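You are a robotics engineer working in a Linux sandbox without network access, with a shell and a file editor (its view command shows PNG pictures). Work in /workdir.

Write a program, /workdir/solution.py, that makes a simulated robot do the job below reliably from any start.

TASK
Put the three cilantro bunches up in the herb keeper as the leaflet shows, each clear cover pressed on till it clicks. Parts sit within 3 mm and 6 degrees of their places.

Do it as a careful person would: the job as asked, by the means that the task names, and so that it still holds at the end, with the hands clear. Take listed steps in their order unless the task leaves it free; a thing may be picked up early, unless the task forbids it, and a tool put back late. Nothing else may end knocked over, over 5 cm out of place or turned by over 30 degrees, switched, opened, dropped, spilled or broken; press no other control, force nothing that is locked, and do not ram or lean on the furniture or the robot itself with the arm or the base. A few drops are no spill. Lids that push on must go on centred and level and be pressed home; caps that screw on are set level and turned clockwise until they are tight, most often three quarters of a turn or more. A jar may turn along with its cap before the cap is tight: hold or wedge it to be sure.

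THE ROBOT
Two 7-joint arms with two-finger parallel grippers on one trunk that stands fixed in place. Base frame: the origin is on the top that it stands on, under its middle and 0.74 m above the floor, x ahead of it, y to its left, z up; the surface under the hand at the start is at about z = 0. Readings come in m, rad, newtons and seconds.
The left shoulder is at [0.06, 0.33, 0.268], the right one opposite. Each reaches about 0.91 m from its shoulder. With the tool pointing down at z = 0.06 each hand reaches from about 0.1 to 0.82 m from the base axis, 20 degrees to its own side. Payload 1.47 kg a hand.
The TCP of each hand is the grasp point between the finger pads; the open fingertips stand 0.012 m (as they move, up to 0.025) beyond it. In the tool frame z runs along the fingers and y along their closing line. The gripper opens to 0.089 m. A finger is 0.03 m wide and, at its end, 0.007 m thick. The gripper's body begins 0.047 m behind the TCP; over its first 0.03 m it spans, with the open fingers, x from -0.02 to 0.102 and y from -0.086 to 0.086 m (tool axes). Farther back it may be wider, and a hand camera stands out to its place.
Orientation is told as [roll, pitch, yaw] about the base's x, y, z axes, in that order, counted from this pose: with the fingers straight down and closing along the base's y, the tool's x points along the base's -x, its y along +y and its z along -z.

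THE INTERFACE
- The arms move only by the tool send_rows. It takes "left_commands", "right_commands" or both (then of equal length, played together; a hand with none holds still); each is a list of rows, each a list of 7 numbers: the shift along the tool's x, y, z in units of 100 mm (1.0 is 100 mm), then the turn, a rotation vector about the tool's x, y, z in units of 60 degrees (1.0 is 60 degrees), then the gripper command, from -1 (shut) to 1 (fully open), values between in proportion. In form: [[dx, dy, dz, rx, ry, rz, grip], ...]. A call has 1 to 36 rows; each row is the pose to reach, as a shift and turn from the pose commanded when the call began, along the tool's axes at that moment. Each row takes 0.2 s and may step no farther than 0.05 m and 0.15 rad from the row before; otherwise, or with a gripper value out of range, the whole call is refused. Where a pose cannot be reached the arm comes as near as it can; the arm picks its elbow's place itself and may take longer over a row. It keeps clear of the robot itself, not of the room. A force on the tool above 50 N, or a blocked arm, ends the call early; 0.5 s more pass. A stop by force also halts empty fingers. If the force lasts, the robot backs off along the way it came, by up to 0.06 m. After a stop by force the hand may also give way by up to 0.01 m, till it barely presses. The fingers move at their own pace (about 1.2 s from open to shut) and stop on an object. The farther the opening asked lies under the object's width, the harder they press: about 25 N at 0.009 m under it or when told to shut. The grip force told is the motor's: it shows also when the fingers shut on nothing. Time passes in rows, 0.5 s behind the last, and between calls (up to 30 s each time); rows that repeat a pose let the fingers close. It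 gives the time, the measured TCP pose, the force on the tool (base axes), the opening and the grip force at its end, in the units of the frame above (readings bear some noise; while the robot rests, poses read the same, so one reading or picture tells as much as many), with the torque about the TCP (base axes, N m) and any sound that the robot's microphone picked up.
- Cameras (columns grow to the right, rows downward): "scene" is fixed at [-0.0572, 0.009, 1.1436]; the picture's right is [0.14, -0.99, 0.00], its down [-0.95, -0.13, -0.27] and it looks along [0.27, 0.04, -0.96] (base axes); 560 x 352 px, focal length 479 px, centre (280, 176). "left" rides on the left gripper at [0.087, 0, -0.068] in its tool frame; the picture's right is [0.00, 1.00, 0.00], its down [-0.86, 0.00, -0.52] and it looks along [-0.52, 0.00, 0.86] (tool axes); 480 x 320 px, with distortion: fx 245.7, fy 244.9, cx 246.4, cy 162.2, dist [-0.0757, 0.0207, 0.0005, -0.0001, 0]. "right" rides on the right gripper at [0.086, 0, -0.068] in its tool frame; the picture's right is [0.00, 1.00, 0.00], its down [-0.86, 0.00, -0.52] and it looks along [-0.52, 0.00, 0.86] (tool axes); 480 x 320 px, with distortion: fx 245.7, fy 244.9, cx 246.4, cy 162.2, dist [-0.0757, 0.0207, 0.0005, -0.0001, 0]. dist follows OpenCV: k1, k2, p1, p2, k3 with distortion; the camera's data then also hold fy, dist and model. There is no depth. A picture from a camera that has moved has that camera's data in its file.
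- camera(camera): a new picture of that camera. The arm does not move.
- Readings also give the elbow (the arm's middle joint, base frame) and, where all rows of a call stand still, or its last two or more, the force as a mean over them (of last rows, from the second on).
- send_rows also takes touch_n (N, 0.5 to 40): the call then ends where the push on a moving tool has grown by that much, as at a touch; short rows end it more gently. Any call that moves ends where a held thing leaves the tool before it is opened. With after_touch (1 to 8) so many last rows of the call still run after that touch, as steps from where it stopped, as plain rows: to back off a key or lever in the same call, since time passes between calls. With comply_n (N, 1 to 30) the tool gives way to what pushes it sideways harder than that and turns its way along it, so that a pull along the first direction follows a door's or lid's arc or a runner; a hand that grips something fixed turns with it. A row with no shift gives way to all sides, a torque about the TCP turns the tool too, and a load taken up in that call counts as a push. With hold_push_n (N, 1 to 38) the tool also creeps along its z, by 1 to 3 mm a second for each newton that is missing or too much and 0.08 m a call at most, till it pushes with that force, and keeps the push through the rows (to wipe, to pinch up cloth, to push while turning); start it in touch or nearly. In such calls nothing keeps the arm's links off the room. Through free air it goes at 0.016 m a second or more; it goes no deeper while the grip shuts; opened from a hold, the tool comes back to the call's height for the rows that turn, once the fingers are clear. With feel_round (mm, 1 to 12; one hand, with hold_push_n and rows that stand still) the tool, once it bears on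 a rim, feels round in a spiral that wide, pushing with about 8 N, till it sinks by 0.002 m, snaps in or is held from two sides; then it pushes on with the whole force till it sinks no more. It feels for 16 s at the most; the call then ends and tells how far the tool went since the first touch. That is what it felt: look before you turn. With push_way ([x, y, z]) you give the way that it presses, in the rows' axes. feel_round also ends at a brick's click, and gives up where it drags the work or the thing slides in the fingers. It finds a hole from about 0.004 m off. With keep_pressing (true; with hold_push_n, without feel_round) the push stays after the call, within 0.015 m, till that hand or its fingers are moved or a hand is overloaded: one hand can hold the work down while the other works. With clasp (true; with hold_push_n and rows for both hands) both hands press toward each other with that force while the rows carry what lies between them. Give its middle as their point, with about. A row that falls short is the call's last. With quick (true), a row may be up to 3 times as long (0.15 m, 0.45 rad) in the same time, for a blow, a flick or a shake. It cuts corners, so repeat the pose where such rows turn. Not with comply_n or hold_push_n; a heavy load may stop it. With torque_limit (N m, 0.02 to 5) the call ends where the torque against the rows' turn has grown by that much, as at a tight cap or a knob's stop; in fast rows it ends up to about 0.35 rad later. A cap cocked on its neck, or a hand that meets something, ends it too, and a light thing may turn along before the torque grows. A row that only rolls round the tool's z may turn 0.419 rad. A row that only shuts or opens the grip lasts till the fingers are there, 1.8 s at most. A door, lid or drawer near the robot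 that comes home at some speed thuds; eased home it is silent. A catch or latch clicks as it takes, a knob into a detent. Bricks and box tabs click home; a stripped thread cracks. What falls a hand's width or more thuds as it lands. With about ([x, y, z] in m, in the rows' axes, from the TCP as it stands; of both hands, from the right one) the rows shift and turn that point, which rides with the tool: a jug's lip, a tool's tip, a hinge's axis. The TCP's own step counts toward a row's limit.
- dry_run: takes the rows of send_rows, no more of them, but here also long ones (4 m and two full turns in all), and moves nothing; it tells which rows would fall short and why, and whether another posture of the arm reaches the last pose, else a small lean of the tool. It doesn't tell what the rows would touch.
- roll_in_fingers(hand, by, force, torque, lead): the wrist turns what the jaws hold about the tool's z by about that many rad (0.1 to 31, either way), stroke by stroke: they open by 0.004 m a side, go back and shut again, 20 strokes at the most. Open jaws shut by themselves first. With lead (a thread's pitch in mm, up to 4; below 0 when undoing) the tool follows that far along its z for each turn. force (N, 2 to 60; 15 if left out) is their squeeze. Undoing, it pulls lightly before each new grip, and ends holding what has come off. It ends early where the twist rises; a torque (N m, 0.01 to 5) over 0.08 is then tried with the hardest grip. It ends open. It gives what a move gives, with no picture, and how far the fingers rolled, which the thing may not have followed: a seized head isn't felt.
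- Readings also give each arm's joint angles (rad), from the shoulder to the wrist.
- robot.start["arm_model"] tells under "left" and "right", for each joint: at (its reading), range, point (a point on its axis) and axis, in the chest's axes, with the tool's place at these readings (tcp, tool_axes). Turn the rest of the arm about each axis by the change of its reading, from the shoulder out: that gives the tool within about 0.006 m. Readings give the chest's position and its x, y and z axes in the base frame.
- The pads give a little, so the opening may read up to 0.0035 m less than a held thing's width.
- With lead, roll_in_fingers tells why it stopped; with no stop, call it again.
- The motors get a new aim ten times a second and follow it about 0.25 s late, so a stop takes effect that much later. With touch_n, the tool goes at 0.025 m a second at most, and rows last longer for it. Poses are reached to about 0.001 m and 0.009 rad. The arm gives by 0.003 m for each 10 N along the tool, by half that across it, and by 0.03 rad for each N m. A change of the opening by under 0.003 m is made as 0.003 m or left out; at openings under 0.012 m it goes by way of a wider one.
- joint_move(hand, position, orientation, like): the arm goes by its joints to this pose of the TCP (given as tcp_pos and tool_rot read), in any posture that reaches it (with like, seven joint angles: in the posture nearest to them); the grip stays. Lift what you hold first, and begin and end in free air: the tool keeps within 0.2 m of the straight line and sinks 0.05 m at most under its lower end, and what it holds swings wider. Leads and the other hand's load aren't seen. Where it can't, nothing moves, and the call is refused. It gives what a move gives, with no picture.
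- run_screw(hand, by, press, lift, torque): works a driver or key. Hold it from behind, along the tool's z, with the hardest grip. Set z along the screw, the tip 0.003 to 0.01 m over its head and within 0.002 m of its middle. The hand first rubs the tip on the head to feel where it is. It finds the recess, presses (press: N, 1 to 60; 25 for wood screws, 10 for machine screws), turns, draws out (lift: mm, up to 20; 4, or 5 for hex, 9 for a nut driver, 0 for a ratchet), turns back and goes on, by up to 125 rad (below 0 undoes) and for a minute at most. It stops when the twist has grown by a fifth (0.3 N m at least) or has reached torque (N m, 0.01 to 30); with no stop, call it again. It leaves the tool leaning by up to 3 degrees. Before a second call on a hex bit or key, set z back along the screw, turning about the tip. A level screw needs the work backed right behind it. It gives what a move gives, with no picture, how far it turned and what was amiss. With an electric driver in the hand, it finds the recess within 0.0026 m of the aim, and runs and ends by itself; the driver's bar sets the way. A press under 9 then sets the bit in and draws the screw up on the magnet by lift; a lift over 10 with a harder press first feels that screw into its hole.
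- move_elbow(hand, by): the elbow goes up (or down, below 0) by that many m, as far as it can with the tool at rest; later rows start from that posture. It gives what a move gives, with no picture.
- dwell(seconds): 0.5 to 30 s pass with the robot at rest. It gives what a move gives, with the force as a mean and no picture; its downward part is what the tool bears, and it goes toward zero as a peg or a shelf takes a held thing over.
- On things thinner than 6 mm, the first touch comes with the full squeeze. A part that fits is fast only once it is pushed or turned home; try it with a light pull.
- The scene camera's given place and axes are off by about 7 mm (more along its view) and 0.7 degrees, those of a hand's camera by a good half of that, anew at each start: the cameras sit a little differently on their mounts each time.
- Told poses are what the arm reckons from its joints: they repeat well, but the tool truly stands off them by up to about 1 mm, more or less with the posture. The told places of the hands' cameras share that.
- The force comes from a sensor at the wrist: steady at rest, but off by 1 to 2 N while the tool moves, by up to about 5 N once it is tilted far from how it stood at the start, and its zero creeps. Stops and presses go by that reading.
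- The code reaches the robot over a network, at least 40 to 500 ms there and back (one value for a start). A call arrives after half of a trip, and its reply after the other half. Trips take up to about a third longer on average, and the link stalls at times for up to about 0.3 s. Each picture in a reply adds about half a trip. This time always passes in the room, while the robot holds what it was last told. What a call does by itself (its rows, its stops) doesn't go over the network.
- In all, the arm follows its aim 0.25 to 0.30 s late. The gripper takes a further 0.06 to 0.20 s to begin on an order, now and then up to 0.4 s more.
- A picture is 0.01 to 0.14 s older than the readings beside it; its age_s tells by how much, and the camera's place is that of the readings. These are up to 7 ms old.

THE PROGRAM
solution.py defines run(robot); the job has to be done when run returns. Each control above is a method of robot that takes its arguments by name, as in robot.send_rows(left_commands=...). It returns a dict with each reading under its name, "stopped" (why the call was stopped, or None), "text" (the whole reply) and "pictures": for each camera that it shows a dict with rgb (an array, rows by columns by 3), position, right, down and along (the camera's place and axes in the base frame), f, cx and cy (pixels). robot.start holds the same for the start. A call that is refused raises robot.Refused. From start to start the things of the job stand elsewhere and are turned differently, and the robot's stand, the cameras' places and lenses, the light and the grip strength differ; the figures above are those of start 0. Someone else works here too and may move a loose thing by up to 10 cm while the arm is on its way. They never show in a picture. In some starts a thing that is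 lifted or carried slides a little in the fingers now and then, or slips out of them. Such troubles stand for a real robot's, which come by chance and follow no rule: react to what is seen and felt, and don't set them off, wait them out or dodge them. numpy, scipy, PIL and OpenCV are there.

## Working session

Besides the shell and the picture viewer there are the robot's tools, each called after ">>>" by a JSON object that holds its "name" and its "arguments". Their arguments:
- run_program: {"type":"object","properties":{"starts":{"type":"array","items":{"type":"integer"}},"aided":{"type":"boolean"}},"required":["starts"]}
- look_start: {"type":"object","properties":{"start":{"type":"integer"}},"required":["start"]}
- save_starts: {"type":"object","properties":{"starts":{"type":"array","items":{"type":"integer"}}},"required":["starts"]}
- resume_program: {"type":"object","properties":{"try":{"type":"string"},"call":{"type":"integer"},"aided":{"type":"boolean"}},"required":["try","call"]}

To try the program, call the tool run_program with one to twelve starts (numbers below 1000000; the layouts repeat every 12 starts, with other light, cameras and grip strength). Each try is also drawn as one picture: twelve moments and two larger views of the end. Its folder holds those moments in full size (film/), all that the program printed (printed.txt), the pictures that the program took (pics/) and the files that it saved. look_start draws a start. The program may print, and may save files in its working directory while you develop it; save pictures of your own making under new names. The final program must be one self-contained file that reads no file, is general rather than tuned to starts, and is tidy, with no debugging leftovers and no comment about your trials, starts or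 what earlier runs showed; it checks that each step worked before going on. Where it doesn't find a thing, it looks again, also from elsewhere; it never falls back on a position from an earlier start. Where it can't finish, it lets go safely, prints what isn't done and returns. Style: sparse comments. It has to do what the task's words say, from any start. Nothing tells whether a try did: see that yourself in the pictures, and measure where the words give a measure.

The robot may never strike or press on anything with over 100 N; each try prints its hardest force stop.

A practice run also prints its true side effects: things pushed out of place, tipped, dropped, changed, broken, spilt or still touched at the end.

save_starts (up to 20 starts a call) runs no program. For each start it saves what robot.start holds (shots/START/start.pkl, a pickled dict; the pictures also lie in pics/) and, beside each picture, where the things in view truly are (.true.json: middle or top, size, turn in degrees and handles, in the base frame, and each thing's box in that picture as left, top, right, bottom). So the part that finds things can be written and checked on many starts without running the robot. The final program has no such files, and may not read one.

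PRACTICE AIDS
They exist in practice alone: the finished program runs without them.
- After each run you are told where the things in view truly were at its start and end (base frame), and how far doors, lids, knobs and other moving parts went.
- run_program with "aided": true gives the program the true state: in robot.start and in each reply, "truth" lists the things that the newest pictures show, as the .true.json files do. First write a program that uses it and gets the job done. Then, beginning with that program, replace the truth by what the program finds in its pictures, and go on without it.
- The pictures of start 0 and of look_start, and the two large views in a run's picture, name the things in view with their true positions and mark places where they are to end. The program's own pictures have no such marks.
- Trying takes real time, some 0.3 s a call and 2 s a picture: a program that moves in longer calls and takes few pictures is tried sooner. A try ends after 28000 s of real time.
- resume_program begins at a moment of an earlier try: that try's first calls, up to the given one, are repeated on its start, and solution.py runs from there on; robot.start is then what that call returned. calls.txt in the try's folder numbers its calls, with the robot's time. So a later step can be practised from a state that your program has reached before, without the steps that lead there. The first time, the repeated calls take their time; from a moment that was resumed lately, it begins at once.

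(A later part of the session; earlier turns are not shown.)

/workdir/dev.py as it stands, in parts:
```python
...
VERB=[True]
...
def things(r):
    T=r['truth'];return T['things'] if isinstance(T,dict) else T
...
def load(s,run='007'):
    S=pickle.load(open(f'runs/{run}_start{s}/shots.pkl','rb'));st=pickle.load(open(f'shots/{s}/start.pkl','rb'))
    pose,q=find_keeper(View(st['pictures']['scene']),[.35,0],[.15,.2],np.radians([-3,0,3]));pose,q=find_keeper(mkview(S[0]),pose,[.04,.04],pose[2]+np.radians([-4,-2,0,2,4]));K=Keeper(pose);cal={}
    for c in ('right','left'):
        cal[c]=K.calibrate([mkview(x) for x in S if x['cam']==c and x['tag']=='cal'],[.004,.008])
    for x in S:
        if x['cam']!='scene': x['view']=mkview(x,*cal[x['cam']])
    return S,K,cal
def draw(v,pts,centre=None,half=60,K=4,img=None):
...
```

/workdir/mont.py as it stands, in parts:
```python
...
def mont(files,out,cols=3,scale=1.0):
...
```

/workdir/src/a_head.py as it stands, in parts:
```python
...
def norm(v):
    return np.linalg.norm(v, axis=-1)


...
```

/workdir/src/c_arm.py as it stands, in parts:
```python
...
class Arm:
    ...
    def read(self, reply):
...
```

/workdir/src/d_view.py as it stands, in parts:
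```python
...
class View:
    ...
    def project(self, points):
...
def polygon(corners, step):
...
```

```bash
cd /workdir && cat src/c_arm.py src/d_view.py src/e_keeper.py dev.py dev_world.py e3.py
```

```text
# ---------------------------------------------------------------- moving an arm

class Arm:
    def __init__(self, robot, side):
        self.robot, self.side = robot, side
        self.read(robot.start)
        self.aim = (self.p, self.R)
        self.asked = self.opening
        self.lens_fix = np.zeros(6)
        self.load = np.zeros((0, 4))

    def read(self, reply):
        self.reply = reply
        self.p = np.array(reply[self.side + "_tcp_pos"])
        self.R = Rotation.from_euler("xyz", reply[self.side + "_tool_rot"]).as_matrix() @ DOWN
        self.q = np.array(reply[self.side + "_joint angles"])
        self.opening = reply[self.side + "_opening"]
        self.force = np.array(reply[self.side + "_contact_force"])
        return reply

    def balls(self, fine=False):
        return np.vstack([hand_balls(self.opening, fine), self.load])

    def body(self):
        links = link_points(self.side, *link_frames(self.side, self.q))
        hand = self.balls()
        return Balls(np.vstack([links, tool_points(self.p, self.R, hand)]), np.r_[LINK_BALLS[:, 3], hand[:, 3]] + 0.01)

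    def send(self, rows, **options):
        grip = float(np.clip(2 * self.asked / FULL_OPENING - 1, -1, 1))
        rows = [[*map(float, row), grip] for row in rows]
        try:
            return self.read(self.robot.send_rows(**{self.side + "_commands": rows}, **options))
        except self.robot.Refused as refusal:
            raise Trouble(f"a move was refused: {refusal}") from refusal

    def move(self, p, R=None, step=0.03, **options):
        """A straight move of the tool; returns why it stopped, if it did."""
        p0, R0 = self.aim
        R = R0 if R is None else R
        shift, spin = (p - p0) @ R0, rotvec(R0.T @ R)
        count = int(np.clip(np.ceil(max(norm(shift) / step, norm(spin) / 0.1)), 1, 36))
        row = np.r_[shift * 10, spin * 3 / np.pi]
        stopped = self.send([row * k / count for k in range(1, count + 1)], **options)["stopped"]
        self.aim = (self.p, self.R) if stopped or set(options) - {"touch_n"} else (p, R)
        return stopped

    def set_opening(self, opening):
        self.asked = float(np.clip(opening, 0, FULL_OPENING))
        self.send([np.zeros(6)])

    def joint_step(self, q):
        p, R = tool_pose(self.side, q)
        angles = Rotation.from_matrix(R @ DOWN.T).as_euler("xyz")
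        self.read(self.robot.joint_move(hand=self.side, position=p.tolist(), orientation=angles.tolist(),
                                        like=q.tolist()))
        self.aim = (self.p, self.R) if self.reply["stopped"] else (p, R)
        if self.reply["stopped"]:
            raise Trouble("the arm was stopped on its way: " + self.reply["stopped"])

    def joint_line(self, q, depth=0):
        """Goes straight in joint space, in pieces that are short enough for joint_move."""
        way = tool_pose(self.side, np.linspace(self.q, q, 15))[0]
        bow = norm(np.cross(way - way[0], unit(way[-1] - way[0]))).max()
        stray = max(bow, norm(way - (way[0] + way[-1]) / 2).max() - norm(way[-1] - way[0]) / 2)
        if depth >= 4 or (stray < 0.15 and way[:, 2].min() > way[[0, -1], 2].min() - 0.035):
            try:
                return self.joint_step(q)
            except self.robot.Refused as refusal:
                log("refused", depth, refusal, self.q, q)
                if depth >= 4:
                    raise Trouble(f"a move was refused: {refusal}") from refusal
        self.joint_line((self.q + q) / 2, depth + 1)
        return self.joint_line(q, depth + 1)


# ---------------------------------------------------------------- pictures

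LENS_AT = np.array([0.087, 0.0, -0.068])
LENS_AXES = rot_y(-0.5436) @ rot_z(np.pi / 2)


def ramp(value, low, high):
    return np.clip((value - low) / (high - low), 0, 1).astype(np.float32)


def sample(image, uv):
    """Values of an image at any array of pixel places; 0 outside."""
    flat = uv.reshape(-1, 2).astype(np.float32)
    padded = np.zeros((len(flat) // 512 + 1, 512, 2), np.float32)
    padded.reshape(-1, 2)[:len(flat)] = flat
    values = cv2.remap(image, padded, None, cv2.INTER_LINEAR)
    return values.reshape((-1,) + image.shape[2:])[:len(flat)].reshape(uv.shape[:-1] + image.shape[2:])


class View:
    """A picture with its camera, and maps of the colours that tell the things apart."""

    def __init__(self, picture, lens_fix=np.zeros(6), white=np.ones(3)):
        self.told_eye = np.array(picture["position"], float)
        axes = np.stack([picture["right"], picture["down"], picture["along"]], -1)
        self.told_axes = Rotation.from_matrix(axes).as_matrix()
        self.focal = np.array([picture["f"], picture.get("fy") or picture["f"]])
        self.centre = np.array([picture["cx"], picture["cy"]]) - 0.5
        self.dist = picture["dist"] if picture.get("dist") is not None else np.zeros(5)
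        self.raw = picture["rgb"].astype(np.float32)
        self.open = np.zeros(self.raw.shape[:2], np.float32)
        self.open[2:-2, 2:-2] = 1
        self.set_lens(lens_fix)
        self.set_white(white)

    def set_lens(self, fix):
        self.eye = self.told_eye + self.told_axes @ fix[:3]
        self.axes = self.told_axes @ turn(fix[3:])

    def set_white(self, white):
        rgb = self.raw / np.float32(white)
        self.rgb = cv2.GaussianBlur(rgb * np.float32(90 / np.median(rgb[..., 1])), (0, 0), 0.6)
        r, g, b = cv2.split(np.log(cv2.GaussianBlur(rgb, (0, 0), 0.8) + 3))
        self.greenness, self.blueness = g - r, b - r
        self.green = ramp(g - r, 0.02, 0.22) * ramp(g - b, 0.05, 0.2)
        self.pale = ramp(b - r, -0.42, -0.22) * (1 - self.green)
        self.red = ramp(r - g, 0.65, 0.95)

    def project(self, points):
        local = (points - self.eye) @ self.axes
        depth = np.maximum(local[..., 2], 1e-3)
        x, y = np.clip(local[..., 0] / depth, -2, 2), np.clip(local[..., 1] / depth, -2, 2)
        k1, k2, p1, p2, k3 = self.dist
        r2 = x * x + y * y
        gain = 1 + r2 * (k1 + r2 * (k2 + r2 * k3))
        bent = np.stack([x * gain + 2 * p1 * x * y + p2 * (r2 + 2 * x * x),
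                         y * gain + p1 * (r2 + 2 * y * y) + 2 * p2 * x * y], -1)
        return bent * self.focal + self.centre

    def sees(self, points):
        return sample(self.open, self.project(points)) > 0.99

    def hide(self, centres, radii):
        """Marks the pixels that these balls cover as telling nothing."""
        depth = (centres - self.eye) @ self.axes[:, 2]
        rim = heading(np.linspace(0, 2 * np.pi, 12, endpoint=False))
        for centre, radius in zip(centres[depth > 1.5 * radii], radii[depth > 1.5 * radii]):
            disc = self.project(centre + radius * rim @ frame_about(unit(centre - self.eye)).T)
            cv2.fillConvexPoly(self.open, np.round(disc).astype(np.int32), 0)

    def normals(self, points, tangents):
        uv = self.project(points)
        run = self.project(points + 1e-4 * tangents) - uv
        return uv, unit(np.stack([run[..., 1], -run[..., 0]], -1))

    def find_edges(self, image, uv, normal, reach, signed):
        """Offset along the normal, and strength, of the best edge near each place."""
        offsets = np.arange(-reach - 1.5, reach + 1.6, 0.5)
        line = uv[:, None] + offsets[:, None] * normal[:, None]
        aside = np.stack([-normal[:, 1], normal[:, 0]], -1)[:, None]
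        strip = sum(sample(image, line + k * aside) for k in (-1, 0, 1)) / 3
        slope = (strip[:, :-3] - strip[:, 3:]) / 1.5
        slope = np.maximum(slope, 0) if signed else norm(slope) if slope.ndim == 3 else np.abs(slope)
        offsets = offsets[:-3] + 0.75
        peak = (slope[:, 1:-1] >= slope[:, :-2]) & (slope[:, 1:-1] >= slope[:, 2:])
        best = (slope[:, 1:-1] * peak * np.exp(-0.5 * (offsets[1:-1] / reach) ** 2)).argmax(1) + 1
        rows = np.arange(len(uv))
        before, top, after = (slope[rows, best + k] for k in (-1, 0, 1))
        nudge = np.clip((after - before) / np.maximum(2 * (2 * top - before - after), 1e-6), -1, 1)
        usable = peak[rows, best - 1] & (sample(self.open, line[:, [0, len(offsets) // 2, -1]]).min(1) > 0.99)
        return offsets[best] + 0.5 * nudge, top * usable


def fit_edges(model, x, spread, stages, prior=None):
    """Moves the parameters x till the model's edges lie on those of the pictures.

    model.edges(x, channel) lists (view, local points, local tangents); model.place(x, view, local) puts them in the
    base frame. A stage is (channel, reach in pixels). Returns x and the share of the edges that were met."""
    x, prior, met = np.array(x, float), np.array(x if prior is None else prior, float), 0.0
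    for channel, reach in stages:
        found, count = [], 0
        for view, points, tangents in model.edges(x, channel):
            world = model.place(x, view, points)
            uv, normal = view.normals(world, (model.place(x, view, points + 1e-3 * tangents) - world) * 1e3)
            shown = sample(view.open, uv) > 0.99
            count += shown.sum()
            if shown.any():
                offset, strength = view.find_edges(getattr(view, channel), uv[shown], normal[shown], reach,
                                                   signed=channel in ("green", "pale"))
                weight = np.minimum(strength / EDGE_STRENGTH[channel], 1) ** 2
                found.append((view, points[shown], normal[shown], uv[shown] + offset[:, None] * normal[shown], weight))
        if count < 12:
            return x, 0.0
        weight = np.concatenate([f[4] for f in found])

        def misses(x):
            return np.concatenate([((v.project(model.place(x, v, p)) - at) * n).sum(-1) for v, p, n, at, _ in found])

        miss = misses(x)
        J = np.stack([(misses(x + 0.01 * step) - miss) * 100 for step in np.diag(spread)], -1)
        move, scale = np.zeros(len(x)), max(0.3 * reach, 0.45)
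        for _ in range(5):
            w = weight / (1 + ((miss + J @ move) / scale) ** 2) / (2 * scale) ** 2
            move = np.linalg.solve(J.T * w @ J + np.eye(len(x)), -J.T @ (w * miss) - (x - prior) / spread)
        x = x + move * spread
        met = float((weight * np.exp(-0.5 * ((miss + J @ move) / 0.7) ** 2)).sum() / count)
    return x, met


EDGE_STRENGTH = {"rgb": 5.0, "green": 0.15, "pale": 0.12, "blueness": 0.025}


def circle(radius, height, count):
    around = heading(np.linspace(0, 2 * np.pi, count, endpoint=False))
    return around * radius + height * Z, np.cross(Z, around)


def polygon(corners, step):
    corners = np.array(corners, float)
    points, tangents = [], []
    for a, b in zip(corners, np.roll(corners, -1, 0)):
        share = np.linspace(0, 1, int(norm(b - a) / step) + 2)[1:-1, None]
        points.append(a + share * (b - a))
        tangents.append(unit(b - a) + 0 * share)
    return np.vstack(points), np.vstack(tangents)


# ---------------------------------------------------------------- the keeper base

BASE_HALF = np.array([0.045, 0.13, 0.016])
BASE_TOP = 0.032
SOCKET_STEP = 0.08
SOCKET_RADIUS = 0.0245


class Keeper:
    """The base; its parameters are x, y, yaw and, for fitting a hand camera to it, that camera's six errors."""

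    def __init__(self, pose):
        self.pose = np.array(pose, float)
        self.views = []

    @property
    def centre(self):
        return np.r_[self.pose[:2], 0.0]

    def socket(self, slot):
        return self.centre + rot_z(self.pose[2]) @ Y * SOCKET_STEP * (1 - slot)

    def box(self):
        return Box(self.centre + BASE_HALF[2] * Z, rot_z(self.pose[2]), BASE_HALF)

    def edges(self, x, channel):
        lines = [polygon([(i * BASE_HALF[0], j * BASE_HALF[1], BASE_TOP) for i, j in
                          ((1, 1), (-1, 1), (-1, -1), (1, -1))], 0.005)]
        for k in (-1, 0, 1):
            points, tangents = circle(SOCKET_RADIUS, BASE_TOP, 40)
            lines.append((points + k * SOCKET_STEP * Y, tangents))
        return [(view, *map(np.vstack, zip(*lines))) for view in self.views]

    @staticmethod
    def place(x, view, local):
        if len(x) > 3:
            view.set_lens(x[3:9])
        return local @ rot_z(x[2]).T + [x[0], x[1], 0]

    def top_colour(self, view):
        spots = np.array([(i, j, BASE_TOP) for i in (-0.034, 0.034) for j in np.linspace(-0.11, 0.11, 12)])
        spots = self.place(self.pose, view, spots)
        return sample(view.raw, view.project(spots[view.sees(spots)]))

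    def calibrate(self, views, lens_error):
        """Fits the base and the camera's mounting to views of the empty base; gives the mounting and white."""
        self.views = views
        spread = np.r_[0.02, 0.02, 0.1, np.repeat(lens_error, 3)]
        x, met = fit_edges(self, np.r_[self.pose, np.zeros(6)], spread,
                           [("rgb", reach) for reach in (7, 6, 5, 4, 3, 2, 1.5, 1.5)])
        if met < 0.4:
            raise Trouble("the keeper base was not seen clearly")
        self.pose = x[:3]
        for view in views:
            view.set_lens(x[3:])
        white = np.median(np.vstack([self.top_colour(view) for view in views]), 0)
        log("calibrate", x, met, white)
        return x[3:], white / white[1]


def plan_view(view, image, xs, ys, height):
    """An image as seen from straight above, on a level plane."""
    uv = view.project(np.stack([*np.meshgrid(xs, ys, indexing="ij"), np.full((len(xs), len(ys)), height)], -1))
    return sample(image, uv), sample(view.open, uv)


def find_keeper(view, near, reach, yaws):
    """The place of the base in one view, and how well it matched."""
    step, half = 0.004, 39
    xs, ys = (near[k] + np.arange(-reach[k] - half * step, reach[k] + (half + 1) * step, step) for k in (0, 1))
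    plan = plan_view(view, np.ascontiguousarray(view.rgb[..., 2]), xs, ys, BASE_TOP)[0]
    ticks = np.arange(-half, half + 1) * step
    grid = np.stack(np.meshgrid(ticks, ticks, [0.0], indexing="ij"), -1)[:, :, 0]
    best = (None, 0.0)
    for yaw in yaws:
        local = np.abs(grid @ rot_z(yaw))
        outside = (local[..., :2] - BASE_HALF[:2]).max(-1)
        hole = np.hypot(local[..., 0], np.minimum(local[..., 1], np.abs(local[..., 1] - SOCKET_STEP))) < SOCKET_RADIUS
        model = cv2.GaussianBlur(np.float32((outside < 0) - 0.5 * hole), (0, 0), 0.8)
        match = cv2.matchTemplate(plan, model, cv2.TM_CCOEFF_NORMED, mask=np.float32(outside < 0.018))
        match = np.where(np.abs(match) <= 1, match, 0)
        i, j = np.unravel_index(match.argmax(), match.shape)
        if match[i, j] > best[1]:
            best = (np.array([xs[i + half], ys[j + half], yaw]), float(match[i, j]))
    return best


import sys,time,pickle,glob,json
for f in sorted(glob.glob('src/*.py')): exec(compile(open(f).read(),f,'exec'))
np.set_printoptions(precision=4,suppress=True,linewidth=170)
from mont import mont
VERB=[True]
def log(*a):
    if VERB[0]: print(*[np.round(x,4).tolist() if isinstance(x,np.ndarray) else round(float(x),4) if isinstance(x,(float,np.floating)) else x for x in a])
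def things(r):
    T=r['truth'];return T['things'] if isinstance(T,dict) else T
def mkview(x,fix=np.zeros(6),white=np.ones(3)):
    v=View(x['pic'],fix,white);c=x['cam']
    if c!='scene':
        R=v.told_axes@LENS_AXES.T;p=v.told_eye-R@LENS_AT
        b=hand_balls(x.get('opening',.0888),True)[:50];v.hide(tool_points(p,R,b),b[:,3]+.003);v.tool=(p,R)
    return v
def load(s,run='007'):
    S=pickle.load(open(f'runs/{run}_start{s}/shots.pkl','rb'));st=pickle.load(open(f'shots/{s}/start.pkl','rb'))
    pose,q=find_keeper(View(st['pictures']['scene']),[.35,0],[.15,.2],np.radians([-3,0,3]));pose,q=find_keeper(mkview(S[0]),pose,[.04,.04],pose[2]+np.radians([-4,-2,0,2,4]));K=Keeper(pose);cal={}
    for c in ('right','left'):
        cal[c]=K.calibrate([mkview(x) for x in S if x['cam']==c and x['tag']=='cal'],[.004,.008])
    for x in S:
        if x['cam']!='scene': x['view']=mkview(x,*cal[x['cam']])
    return S,K,cal
def draw(v,pts,centre=None,half=60,K=4,img=None):
    im=np.clip((v.rgb if img is None else img)*1.3,0,255).astype(np.uint8)[...,::-1]
    if centre is None: o=np.zeros(2);im=cv2.resize(im,None,fx=K,fy=K,interpolation=cv2.INTER_CUBIC)
    else:
        o=np.round(v.project(centre))-half;im=cv2.resize(cv2.getRectSubPix(np.ascontiguousarray(im),(2*half+1,2*half+1),tuple(map(float,o+half))),None,fx=K,fy=K,interpolation=cv2.INTER_CUBIC)
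    for u in (v.project(pts)-o+.5)*K-.5 if len(pts) else []:
        cv2.circle(im,tuple(np.round(np.clip(u,-1e4,1e4)).astype(int).tolist()),1,(255,0,255),-1)
    return im
LOGF=open('log.txt','w')
def log(*a):
    print(*[np.round(x,4).tolist() if isinstance(x,np.ndarray) else round(x,4) if isinstance(x,float) else x for x in a],file=LOGF,flush=True)
import pickle
LENS_AT = np.array([0.087, 0.0, -0.068])
LENS_AXES = np.array([[0, -0.856, -0.517], [1, 0, 0], [0, -0.517, 0.856]])
SAVED=[]
def tool_for_view(eye,target,down):
    along=unit(np.subtract(target,eye));right=unit(np.cross(down,along))
    R=np.stack([right,np.cross(along,right),along],-1)@LENS_AXES.T
    R=Rotation.from_matrix(R).as_matrix()
    return eye-R@LENS_AT,R
class Dev:
    def __init__(s,robot):
        s.robot=robot;s.arms={k:Arm(robot,k) for k in SIDES}
        T=s.T=robot.start['truth'];T=T['things'] if isinstance(T,dict) else T
        s.things=T
        s.b=b=np.array([t for t in T if t['name']=='herb keeper base'][0]['centre'])*[1,1,0]
        l=[t for t in T if t['name']=='herb keeper leaflet'][0]
        I=np.eye(3)
        s.obs=[Box([0,0,-.5],I,[2,2,.5]),Box(b+[0,-1.01,0],I,[2,.5,2],.005),Box(b+[0,1.03,0],I,[2,.5,.16]),Box(b+[0,.8,0],I,[2,.18,.26]),
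          Box(l['centre'],rot_z(np.radians(l['yaw'])),np.array(l['size'])/2),Rod([0,0,0],[0,0,.25],.08),Rod([0,0,.1],[-.12,0,1],.05)]
        s.low=Box(b+[0,0,0],I,[.3,.55,.075])
    def space(s,arm,low=True):
        o=s.arms['left' if arm.side=='right' else 'right']
        return Space(arm.side,s.obs+[o.body()]+([s.low] if low else []),arm.balls())
    def reach(s,arm,poses,margin=.022,low=True):
        sp=s.space(arm,low);Q=np.vstack([all_postures(arm.side,p,R) for p,R in poses])
        g=sp.gap(Q);Q=Q[g>margin];g=g[g>margin]
        cost=norm(Q-arm.q)+20*np.maximum(.05-g,0)
        for q in Q[np.argsort(cost)][:40:8]:
            w=sp.route(arm.q,q)
            if w is not None:
                for x in w: arm.joint_line(x)
                log(arm.side,'route',len(w),arm.q,'miss',abs(arm.q-q).max(),arm.reply['time_s']);return True
        log('no route',arm.side,len(Q),poses[0][0]);return False
    def snap(s,cam,tag=''):
        r=s.robot.camera(camera=cam);SAVED.append(dict(tag=tag,cam=cam,pic=r['pictures'][cam],r={k:v for k,v in r.items() if k not in('pictures','text')}))
        pickle.dump(SAVED,open('shots.pkl','wb'))
    def view(s,arm,eye,target,downs,tag='',**k):
        if s.reach(arm,[tool_for_view(np.array(eye,float),target,heading(np.radians(np.array(d,float)))-.01*Z) for d in downs],**k): s.snap(arm.side,tag)
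def run(robot):
    d=Dev(robot);L,R=d.arms['left'],d.arms['right'];b=d.b
    def park(A):
        sg=1 if A.side=='left' else -1
        d.reach(A,[(np.array([.33,sg*.33,.36]),rot_z(a)@DOWN) for a in np.radians(np.arange(0,360,30))],.035)
    park(R);park(L)
    for A,sg in ((R,-1),(L,1)):
        t=b+[0,0,.03]
        for eye,dn in (((-.08,0,.22),0),((0,sg*.07,.24),-sg*90),((0,-sg*.07,.24),sg*90),((.0,0,.22),0)):
            d.view(A,b+eye,t+heading(np.radians(float(dn)))*.02,[dn,dn+15,dn-15],'cal')
        for (x,y),(tx,ty) in (((-.08,.15),(-.02,.18)),((.0,.17),(.11,.2)),((.0,.36),(.11,.34)),((-.08,.36),(-.02,.34))):
            d.view(A,b+[x,sg*y,.33],b+[tx,sg*ty,0],[0,15,-15,30,-30],'survey')
        T=SAVED[-1]['r']['truth'];T=T['things'] if isinstance(T,dict) else T
        for t in T:
            c=np.array(t['centre'])
            if t['name'] in (('keeper cup','stem holder') if sg>0 else ('clear cover','cilantro bunch')) and (t['tilt']!=0 or abs(c[0]-b[0])<.05) and (t['name']!='cilantro bunch' or c[1]>b[1]-.25):
                for rad in (.03,.11):
                    az=np.radians(np.arange(0,360,30))
                    if d.reach(A,[tool_for_view(c-rad*heading(a)+[0,0,np.sqrt(.19**2-rad**2)],c,heading(a)-.01*Z) for a in az],.012): d.snap(A.side,'close '+t['name'])
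        park(A)
    d.snap('scene','parked')
```

View /workdir/v/a.png

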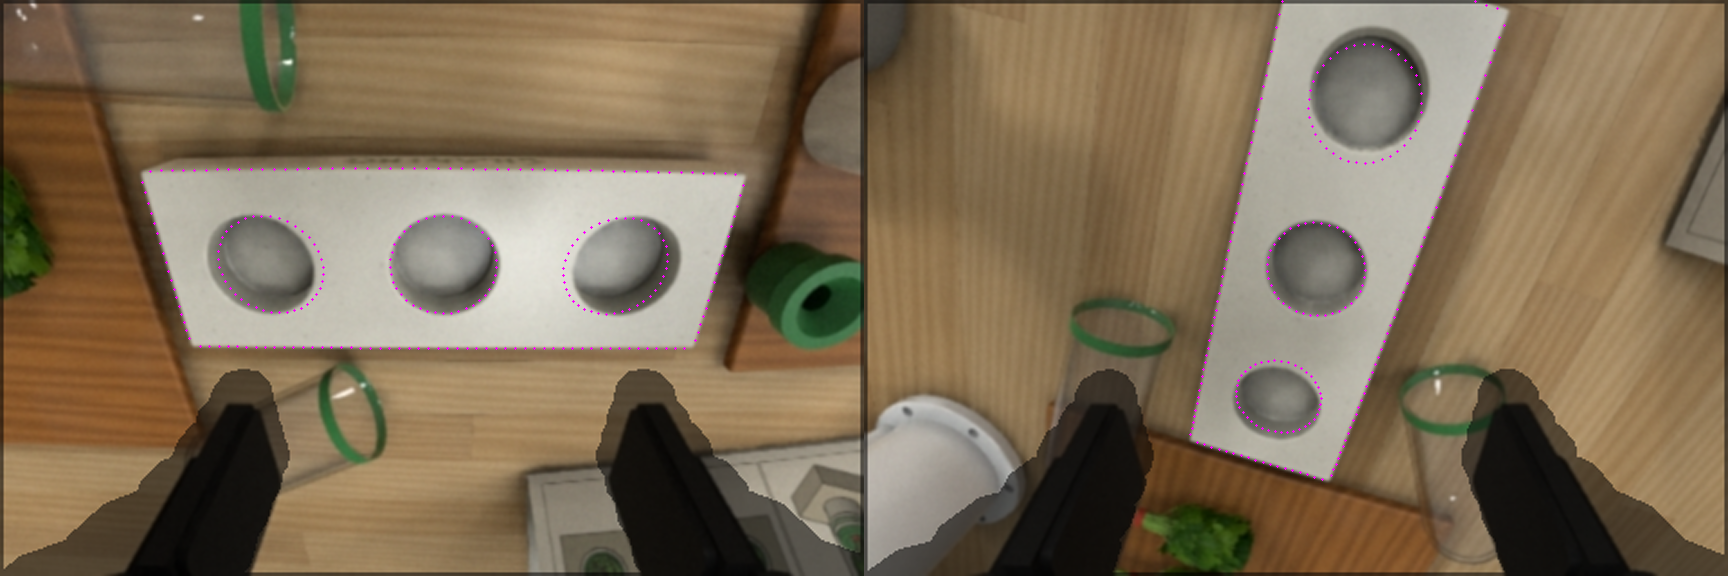

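View /workdir/start0/pics/000_scene.png

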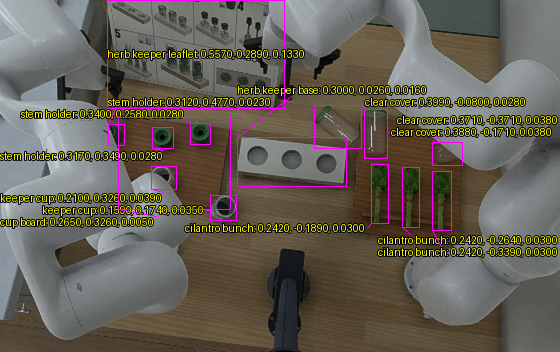

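```bash
cd /workdir && cat t.py; cat mont.py; ls runs; ls runs/007_start5; cat runs/007_start5/calls.txt | head -20
```

```text
exec(open('dev.py').read())
print(LENS_AXES)
for s in (0,1,2,5,7,8):
    S,K,cal=load(s)
    if s==5:
        mont([draw(v,K.place(K.pose,v,p),K=1.8,img=v.rgb*(.5+.5*v.open[...,None])) for v,p,t in K.edges(0,0)][:2],'v/a.png',2)
import sys,cv2,numpy as np
def mont(files,out,cols=3,scale=1.0):
    ims=[cv2.imread(f) if isinstance(f,str) else f for f in files]
    ims=[cv2.resize(i,None,fx=scale,fy=scale,interpolation=cv2.INTER_CUBIC) for i in ims]
    h=max(i.shape[0] for i in ims);w=max(i.shape[1] for i in ims)
    rows=(len(ims)+cols-1)//cols
    M=np.zeros((rows*h,cols*w,3),np.uint8)
    for k,i in enumerate(ims):
        M[k//cols*h:k//cols*h+i.shape[0],k%cols*w:k%cols*w+i.shape[1]]=i
    cv2.imwrite(out,M)
if __name__=='__main__':
    mont(sys.argv[4:],sys.argv[1],int(sys.argv[2]),float(sys.argv[3]))
002_start1
003_start0
004_start3
005_start0
006_start3
007_start0
007_start1
007_start2
007_start5
007_start7
007_start8
calls.txt
film
film.png
log.txt
pics
printed.txt
shots.pkl
solution.py
1 1.8 s joint_move
2 3.2 s joint_move
3 5.1 s joint_move
4 6.7 s joint_move
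5 6.8 s camera
6 9.2 s joint_move
7 10.5 s joint_move
8 10.5 s camera
9 13.5 s joint_move
10 13.6 s camera
11 15.5 s joint_move
12 15.5 s camera
13 16.9 s joint_move
14 18.5 s joint_move
15 18.6 s camera
16 19.8 s joint_move
17 19.8 s camera
18 22.3 s joint_move
19 23.9 s joint_move
20 25.5 s joint_move
```

```bash
cd /workdir && cat > t.py <<'EOF'
exec(open('dev.py').read())
VERB[0]=False
for step in (.083,.084,.085,.086,.087):
  for rad in (.024,.0245,.025,.0255):
    SOCKET_STEP=step;SOCKET_RADIUS=rad;ms=[]
    def log(*a): ms.append(a[2])
    for s in (0,5): S,K,cal=load(s)
    print(step,rad,np.round(ms,3),np.mean(ms).round(3))
EOF
python3 t.py
```

```text
0.083 0.024 [0.66  0.698 0.692 0.673] 0.681
0.083 0.0245 [0.689 0.725 0.708 0.701] 0.706
0.083 0.025 [0.72  0.739 0.733 0.726] 0.73
0.083 0.0255 [0.698 0.698 0.698 0.697] 0.697
0.084 0.024 [0.654 0.717 0.703 0.682] 0.689
0.084 0.0245 [0.716 0.775 0.758 0.745] 0.748
0.084 0.025 [0.777 0.803 0.798 0.791] 0.792
0.084 0.0255 [0.761 0.758 0.759 0.758] 0.759
0.085 0.024 [0.659 0.704 0.697 0.685] 0.686
0.085 0.0245 [0.767 0.836 0.808 0.778] 0.797
0.085 0.025 [0.895 0.931 0.922 0.891] 0.91
0.085 0.0255 [0.844 0.832 0.854 0.849] 0.845
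0.086 0.024 [0.667 0.699 0.67  0.66 ] 0.674
0.086 0.0245 [0.767 0.809 0.792 0.778] 0.787
0.086 0.025 [0.866 0.884 0.889 0.874] 0.878
0.086 0.0255 [0.844 0.822 0.848 0.851] 0.841
0.087 0.024 [0.67  0.685 0.691 0.67 ] 0.679
0.087 0.0245 [0.706 0.728 0.726 0.719] 0.72
0.087 0.025 [0.752 0.77  0.77  0.775] 0.767
0.087 0.0255 [0.753 0.743 0.756 0.763] 0.754
```

```bash
cd /workdir && cat > t.py <<'EOF'
exec(open('dev.py').read())
VERB[0]=False
for step in (.085,.0853,.0856):
  for rad in (.0249,.0251,.0253):
    SOCKET_STEP=step;SOCKET_RADIUS=rad;ms=[]
    def log(*a): ms.append(a[2])
    for s in (0,5): S,K,cal=load(s)
    print(step,rad,np.round(ms,3),np.mean(ms).round(3))
SOCKET_STEP=.0853;SOCKET_RADIUS=.0251
def log(*a): print(np.round(a[1]*1000,1),round(a[2],2),a[3])
for s in (0,1,2,5,7,8): print(s);S,K,cal=load(s)
EOF
python3 t.py
```

```text
0.085 0.0249 [0.882 0.927 0.913 0.878] 0.9
0.085 0.0251 [0.899 0.926 0.923 0.897] 0.911
0.085 0.0253 [0.887 0.89  0.901 0.886] 0.891
0.0853 0.0249 [0.89  0.934 0.921 0.885] 0.908
0.0853 0.0251 [0.913 0.936 0.936 0.908] 0.923
0.0853 0.0253 [0.9   0.902 0.916 0.9  ] 0.904
0.0856 0.0249 [0.882 0.92  0.911 0.881] 0.899
0.0856 0.0251 [0.907 0.925 0.929 0.905] 0.917
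0.0856 0.0253 [0.898 0.897 0.913 0.902] 0.903
0
[299.9  27.4   3.4  -1.8   0.7   2.4   2.6  -1.6  -0.1] 0.91 [146.5    146.875  137.9961]
[301.   26.    3.7  -0.   -4.1  -6.1   1.4  -1.2  -0.4] 0.94 [165.2363 159.1055 144.3252]
1
[350.  -73.6  -1.8   2.5  -0.6  -0.   -1.   -3.1   1.1] 0.94 [152.2197 144.8438 126.9414]
[349.6 -74.2  -3.    4.5  -1.3  -3.4  -2.4   2.4  -0.2] 0.94 [157.1841 158.9429 143.6406]
2
[299.9 -22.5   6.7  -3.9   0.4  -4.2  -0.9   2.5  -5.8] 0.94 [164.7676 163.166  143.0918]
[300.  -24.7   4.7  -3.1  -1.   -3.3   5.4   5.8   3.7] 0.92 [189.1875 183.2168 164.5625]
5
[299.8 -74.9   2.1  -0.1   3.2 -16.2   4.4   7.4   1.3] 0.94 [141.4062 149.4395 146.1562]
[298.8 -74.4  -1.6  -2.   -4.7   0.2  10.9   6.7   0.7] 0.91 [136.0186 134.0879 126.125 ]
7
[348.9 -73.9   1.9   1.5   1.1  -5.6  -1.4   4.2  -0.3] 0.94 [144.9414 142.8213 139.543 ]
[348.6 -74.   15.1   1.2   5.8  -7.4  -2.9   8.3  -9.8] 0.88 [145.3896 146.1011 140.9048]
8
[350.9 -73.6   5.4   0.6   1.2  -4.4 -14.9   1.   -2.9] 0.78 [145.7456 143.2681 133.9365]
[350.5 -73.4  -3.    2.   -1.4  -4.2   7.9  -5.8   8.3] 0.84 [149.7578 139.5645 124.7671]
```

```bash
cd /workdir && sed -i 's/^SOCKET_STEP = 0.08$/SOCKET_STEP = 0.085/; s/^SOCKET_RADIUS = 0.0245/SOCKET_RADIUS = 0.025/' src/e_keeper.py && cat > t.py <<'EOF'
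exec(open('dev.py').read())
VERB[0]=False
ims=[]
for s in (0,2,7,8):
    S,K,cal=load(s)
    for x in S:
        if x['tag'].startswith('close') and x['cam']=='left':
            v=x['view'];T=[t for t in things(x['r']) if t['name']==x['tag'][6:]]
            t=min(T,key=lambda t:norm(v.project(np.array(t['centre']))-v.centre))
            ims.append(draw(v,[],np.array(t['centre']),55,2.4));print(s,t['name'],t['centre'],t['tilt'])
mont(ims,'v/a.png',6)
EOF
python3 t.py | wc -l
```

```text
23
```

View /workdir/v/a.png

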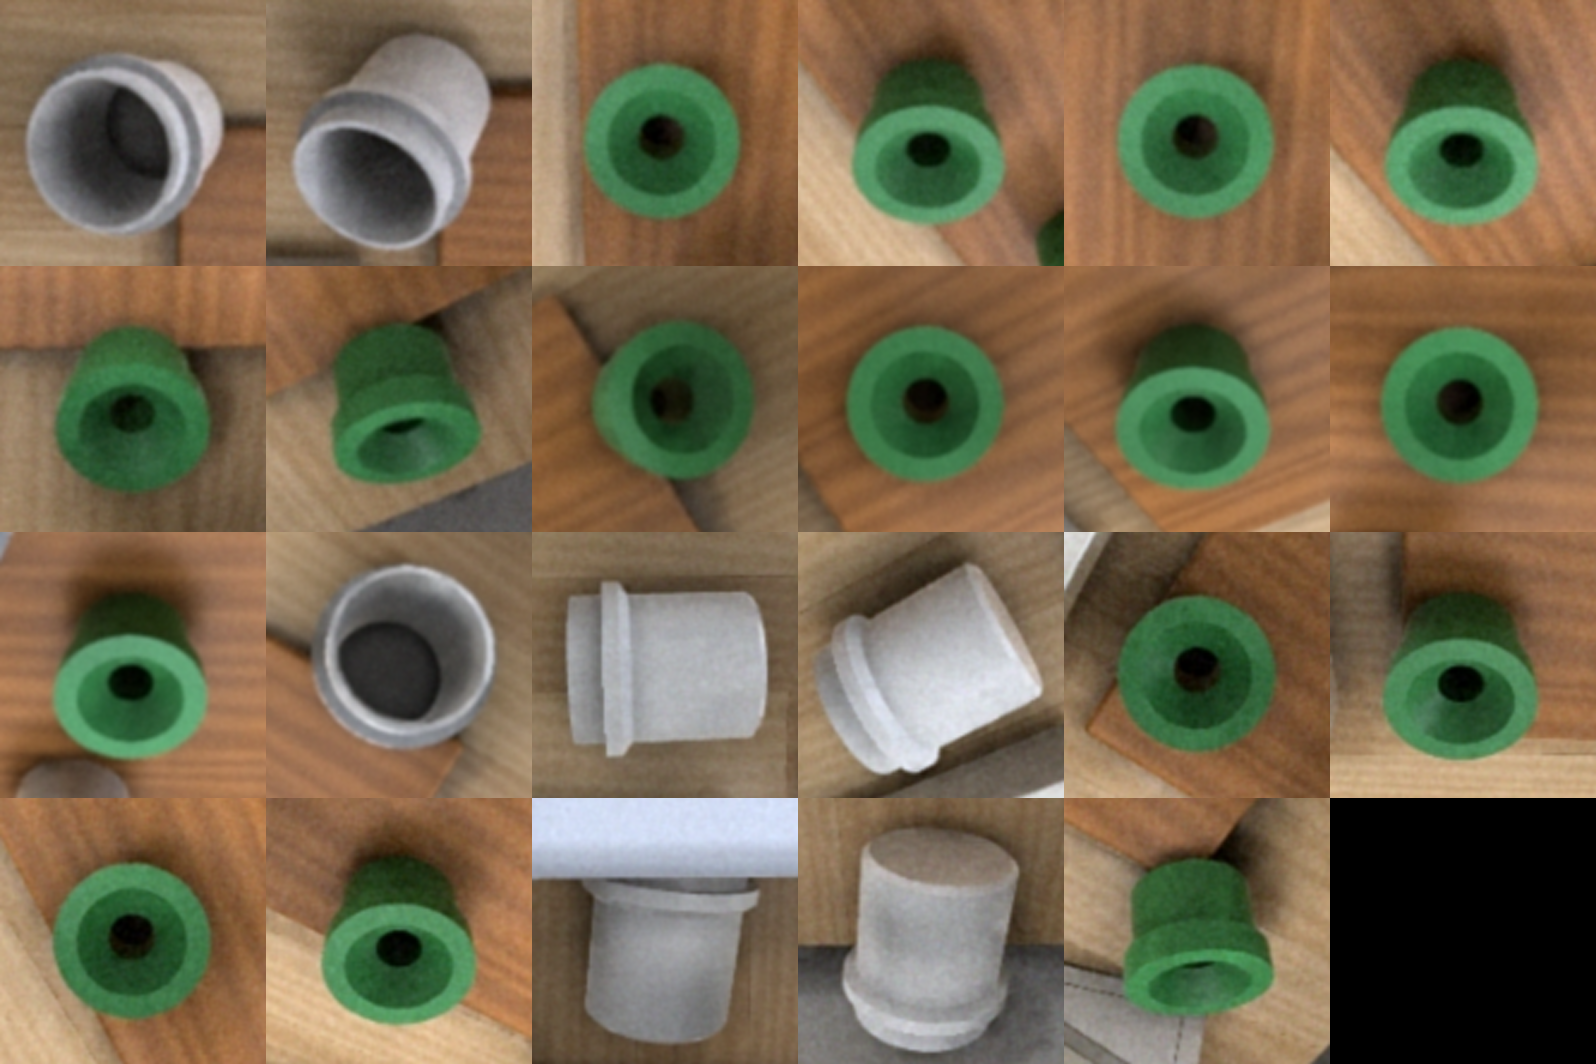

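```bash
cd /workdir && cat > t.py <<'EOF'
exec(open('dev.py').read())
VERB[0]=False
ims=[]
for s in (0,1,7,8):
    S,K,cal=load(s)
    for x in S:
        if x['tag'].startswith('close') and x['cam']=='right':
            v=x['view'];T=[t for t in things(x['r']) if t['name']==x['tag'][6:]]
            t=min(T,key=lambda t:norm(v.project(np.array(t['centre']))-v.centre))
            if 'cover' in t['name'] or s==0: ims.append(draw(v,[],np.array(t['centre']),110,1.35));print(s,t['name'],t['centre'],t['tilt'])
mont(ims[:24],'v/a.png',6)
EOF
python3 t.py | wc -l
```

```text
20
```

View /workdir/v/a.png

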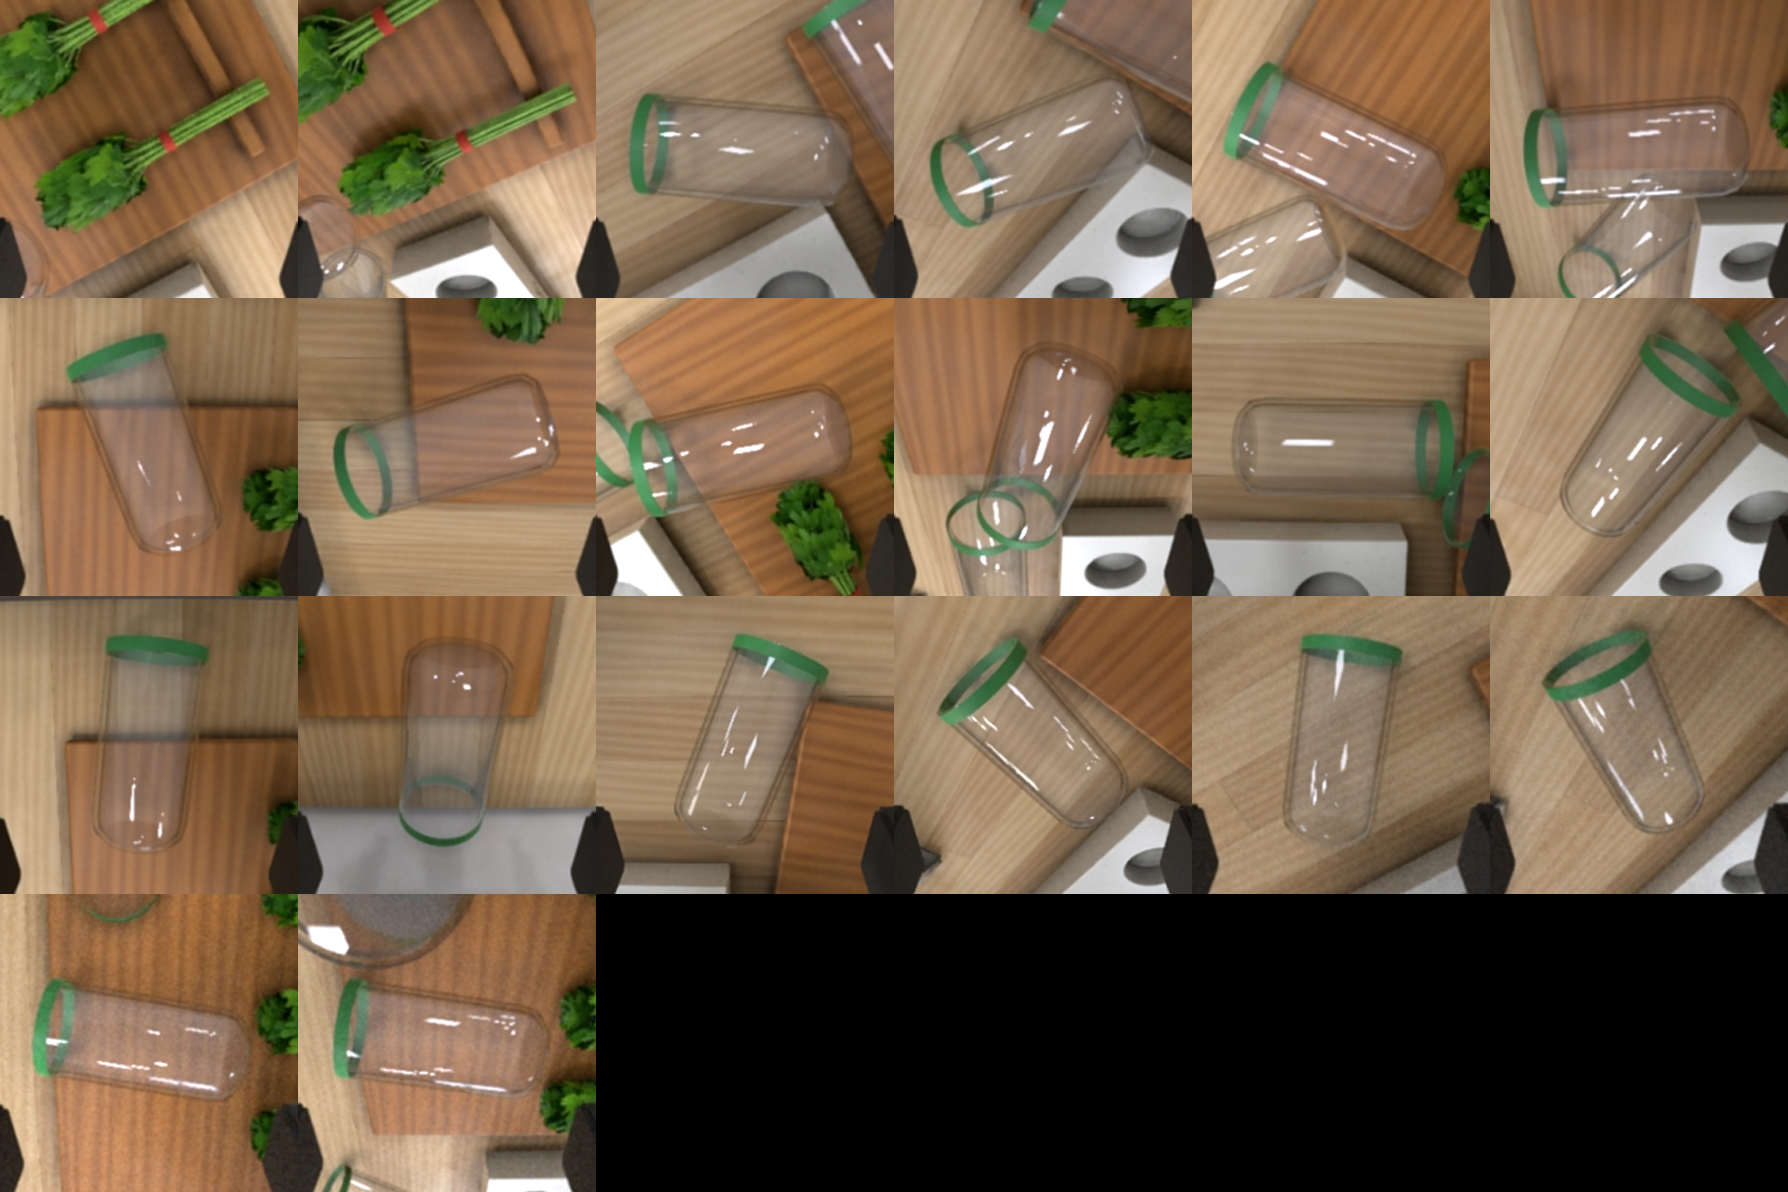

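```bash
cd /workdir && cat > t.py <<'EOF'
exec(open('dev.py').read())
VERB[0]=False
ims=[]
for s in (0,1,2,5,7,8):
    S,K,cal=load(s)
    for c in ('right','left'):
        V=[x['view'] for x in S if x['cam']==c]
        v=V[0];p,R=v.tool
        img=np.percentile([u.rgb for u in V],70,axis=0).astype(np.float32)
        P=[]
        for sg in (1,-1):
            P+=[polygon([(.015,sg*.0444,.012),(-.015,sg*.0444,.012),(-.015,sg*.0444,-.025),(.015,sg*.0444,-.025)],.002)[0],polygon([(.015,sg*.0444,.012),(.015,sg*.0514,.012)],.001)[0]]
        im=draw(v,p+np.vstack(P)@R.T,K=1.8,img=img*1.5)
        ims.append(im[350:,60:-60])
mont(ims,'v/a.png',2)
EOF
python3 t.py
```

```text
(no output)
```

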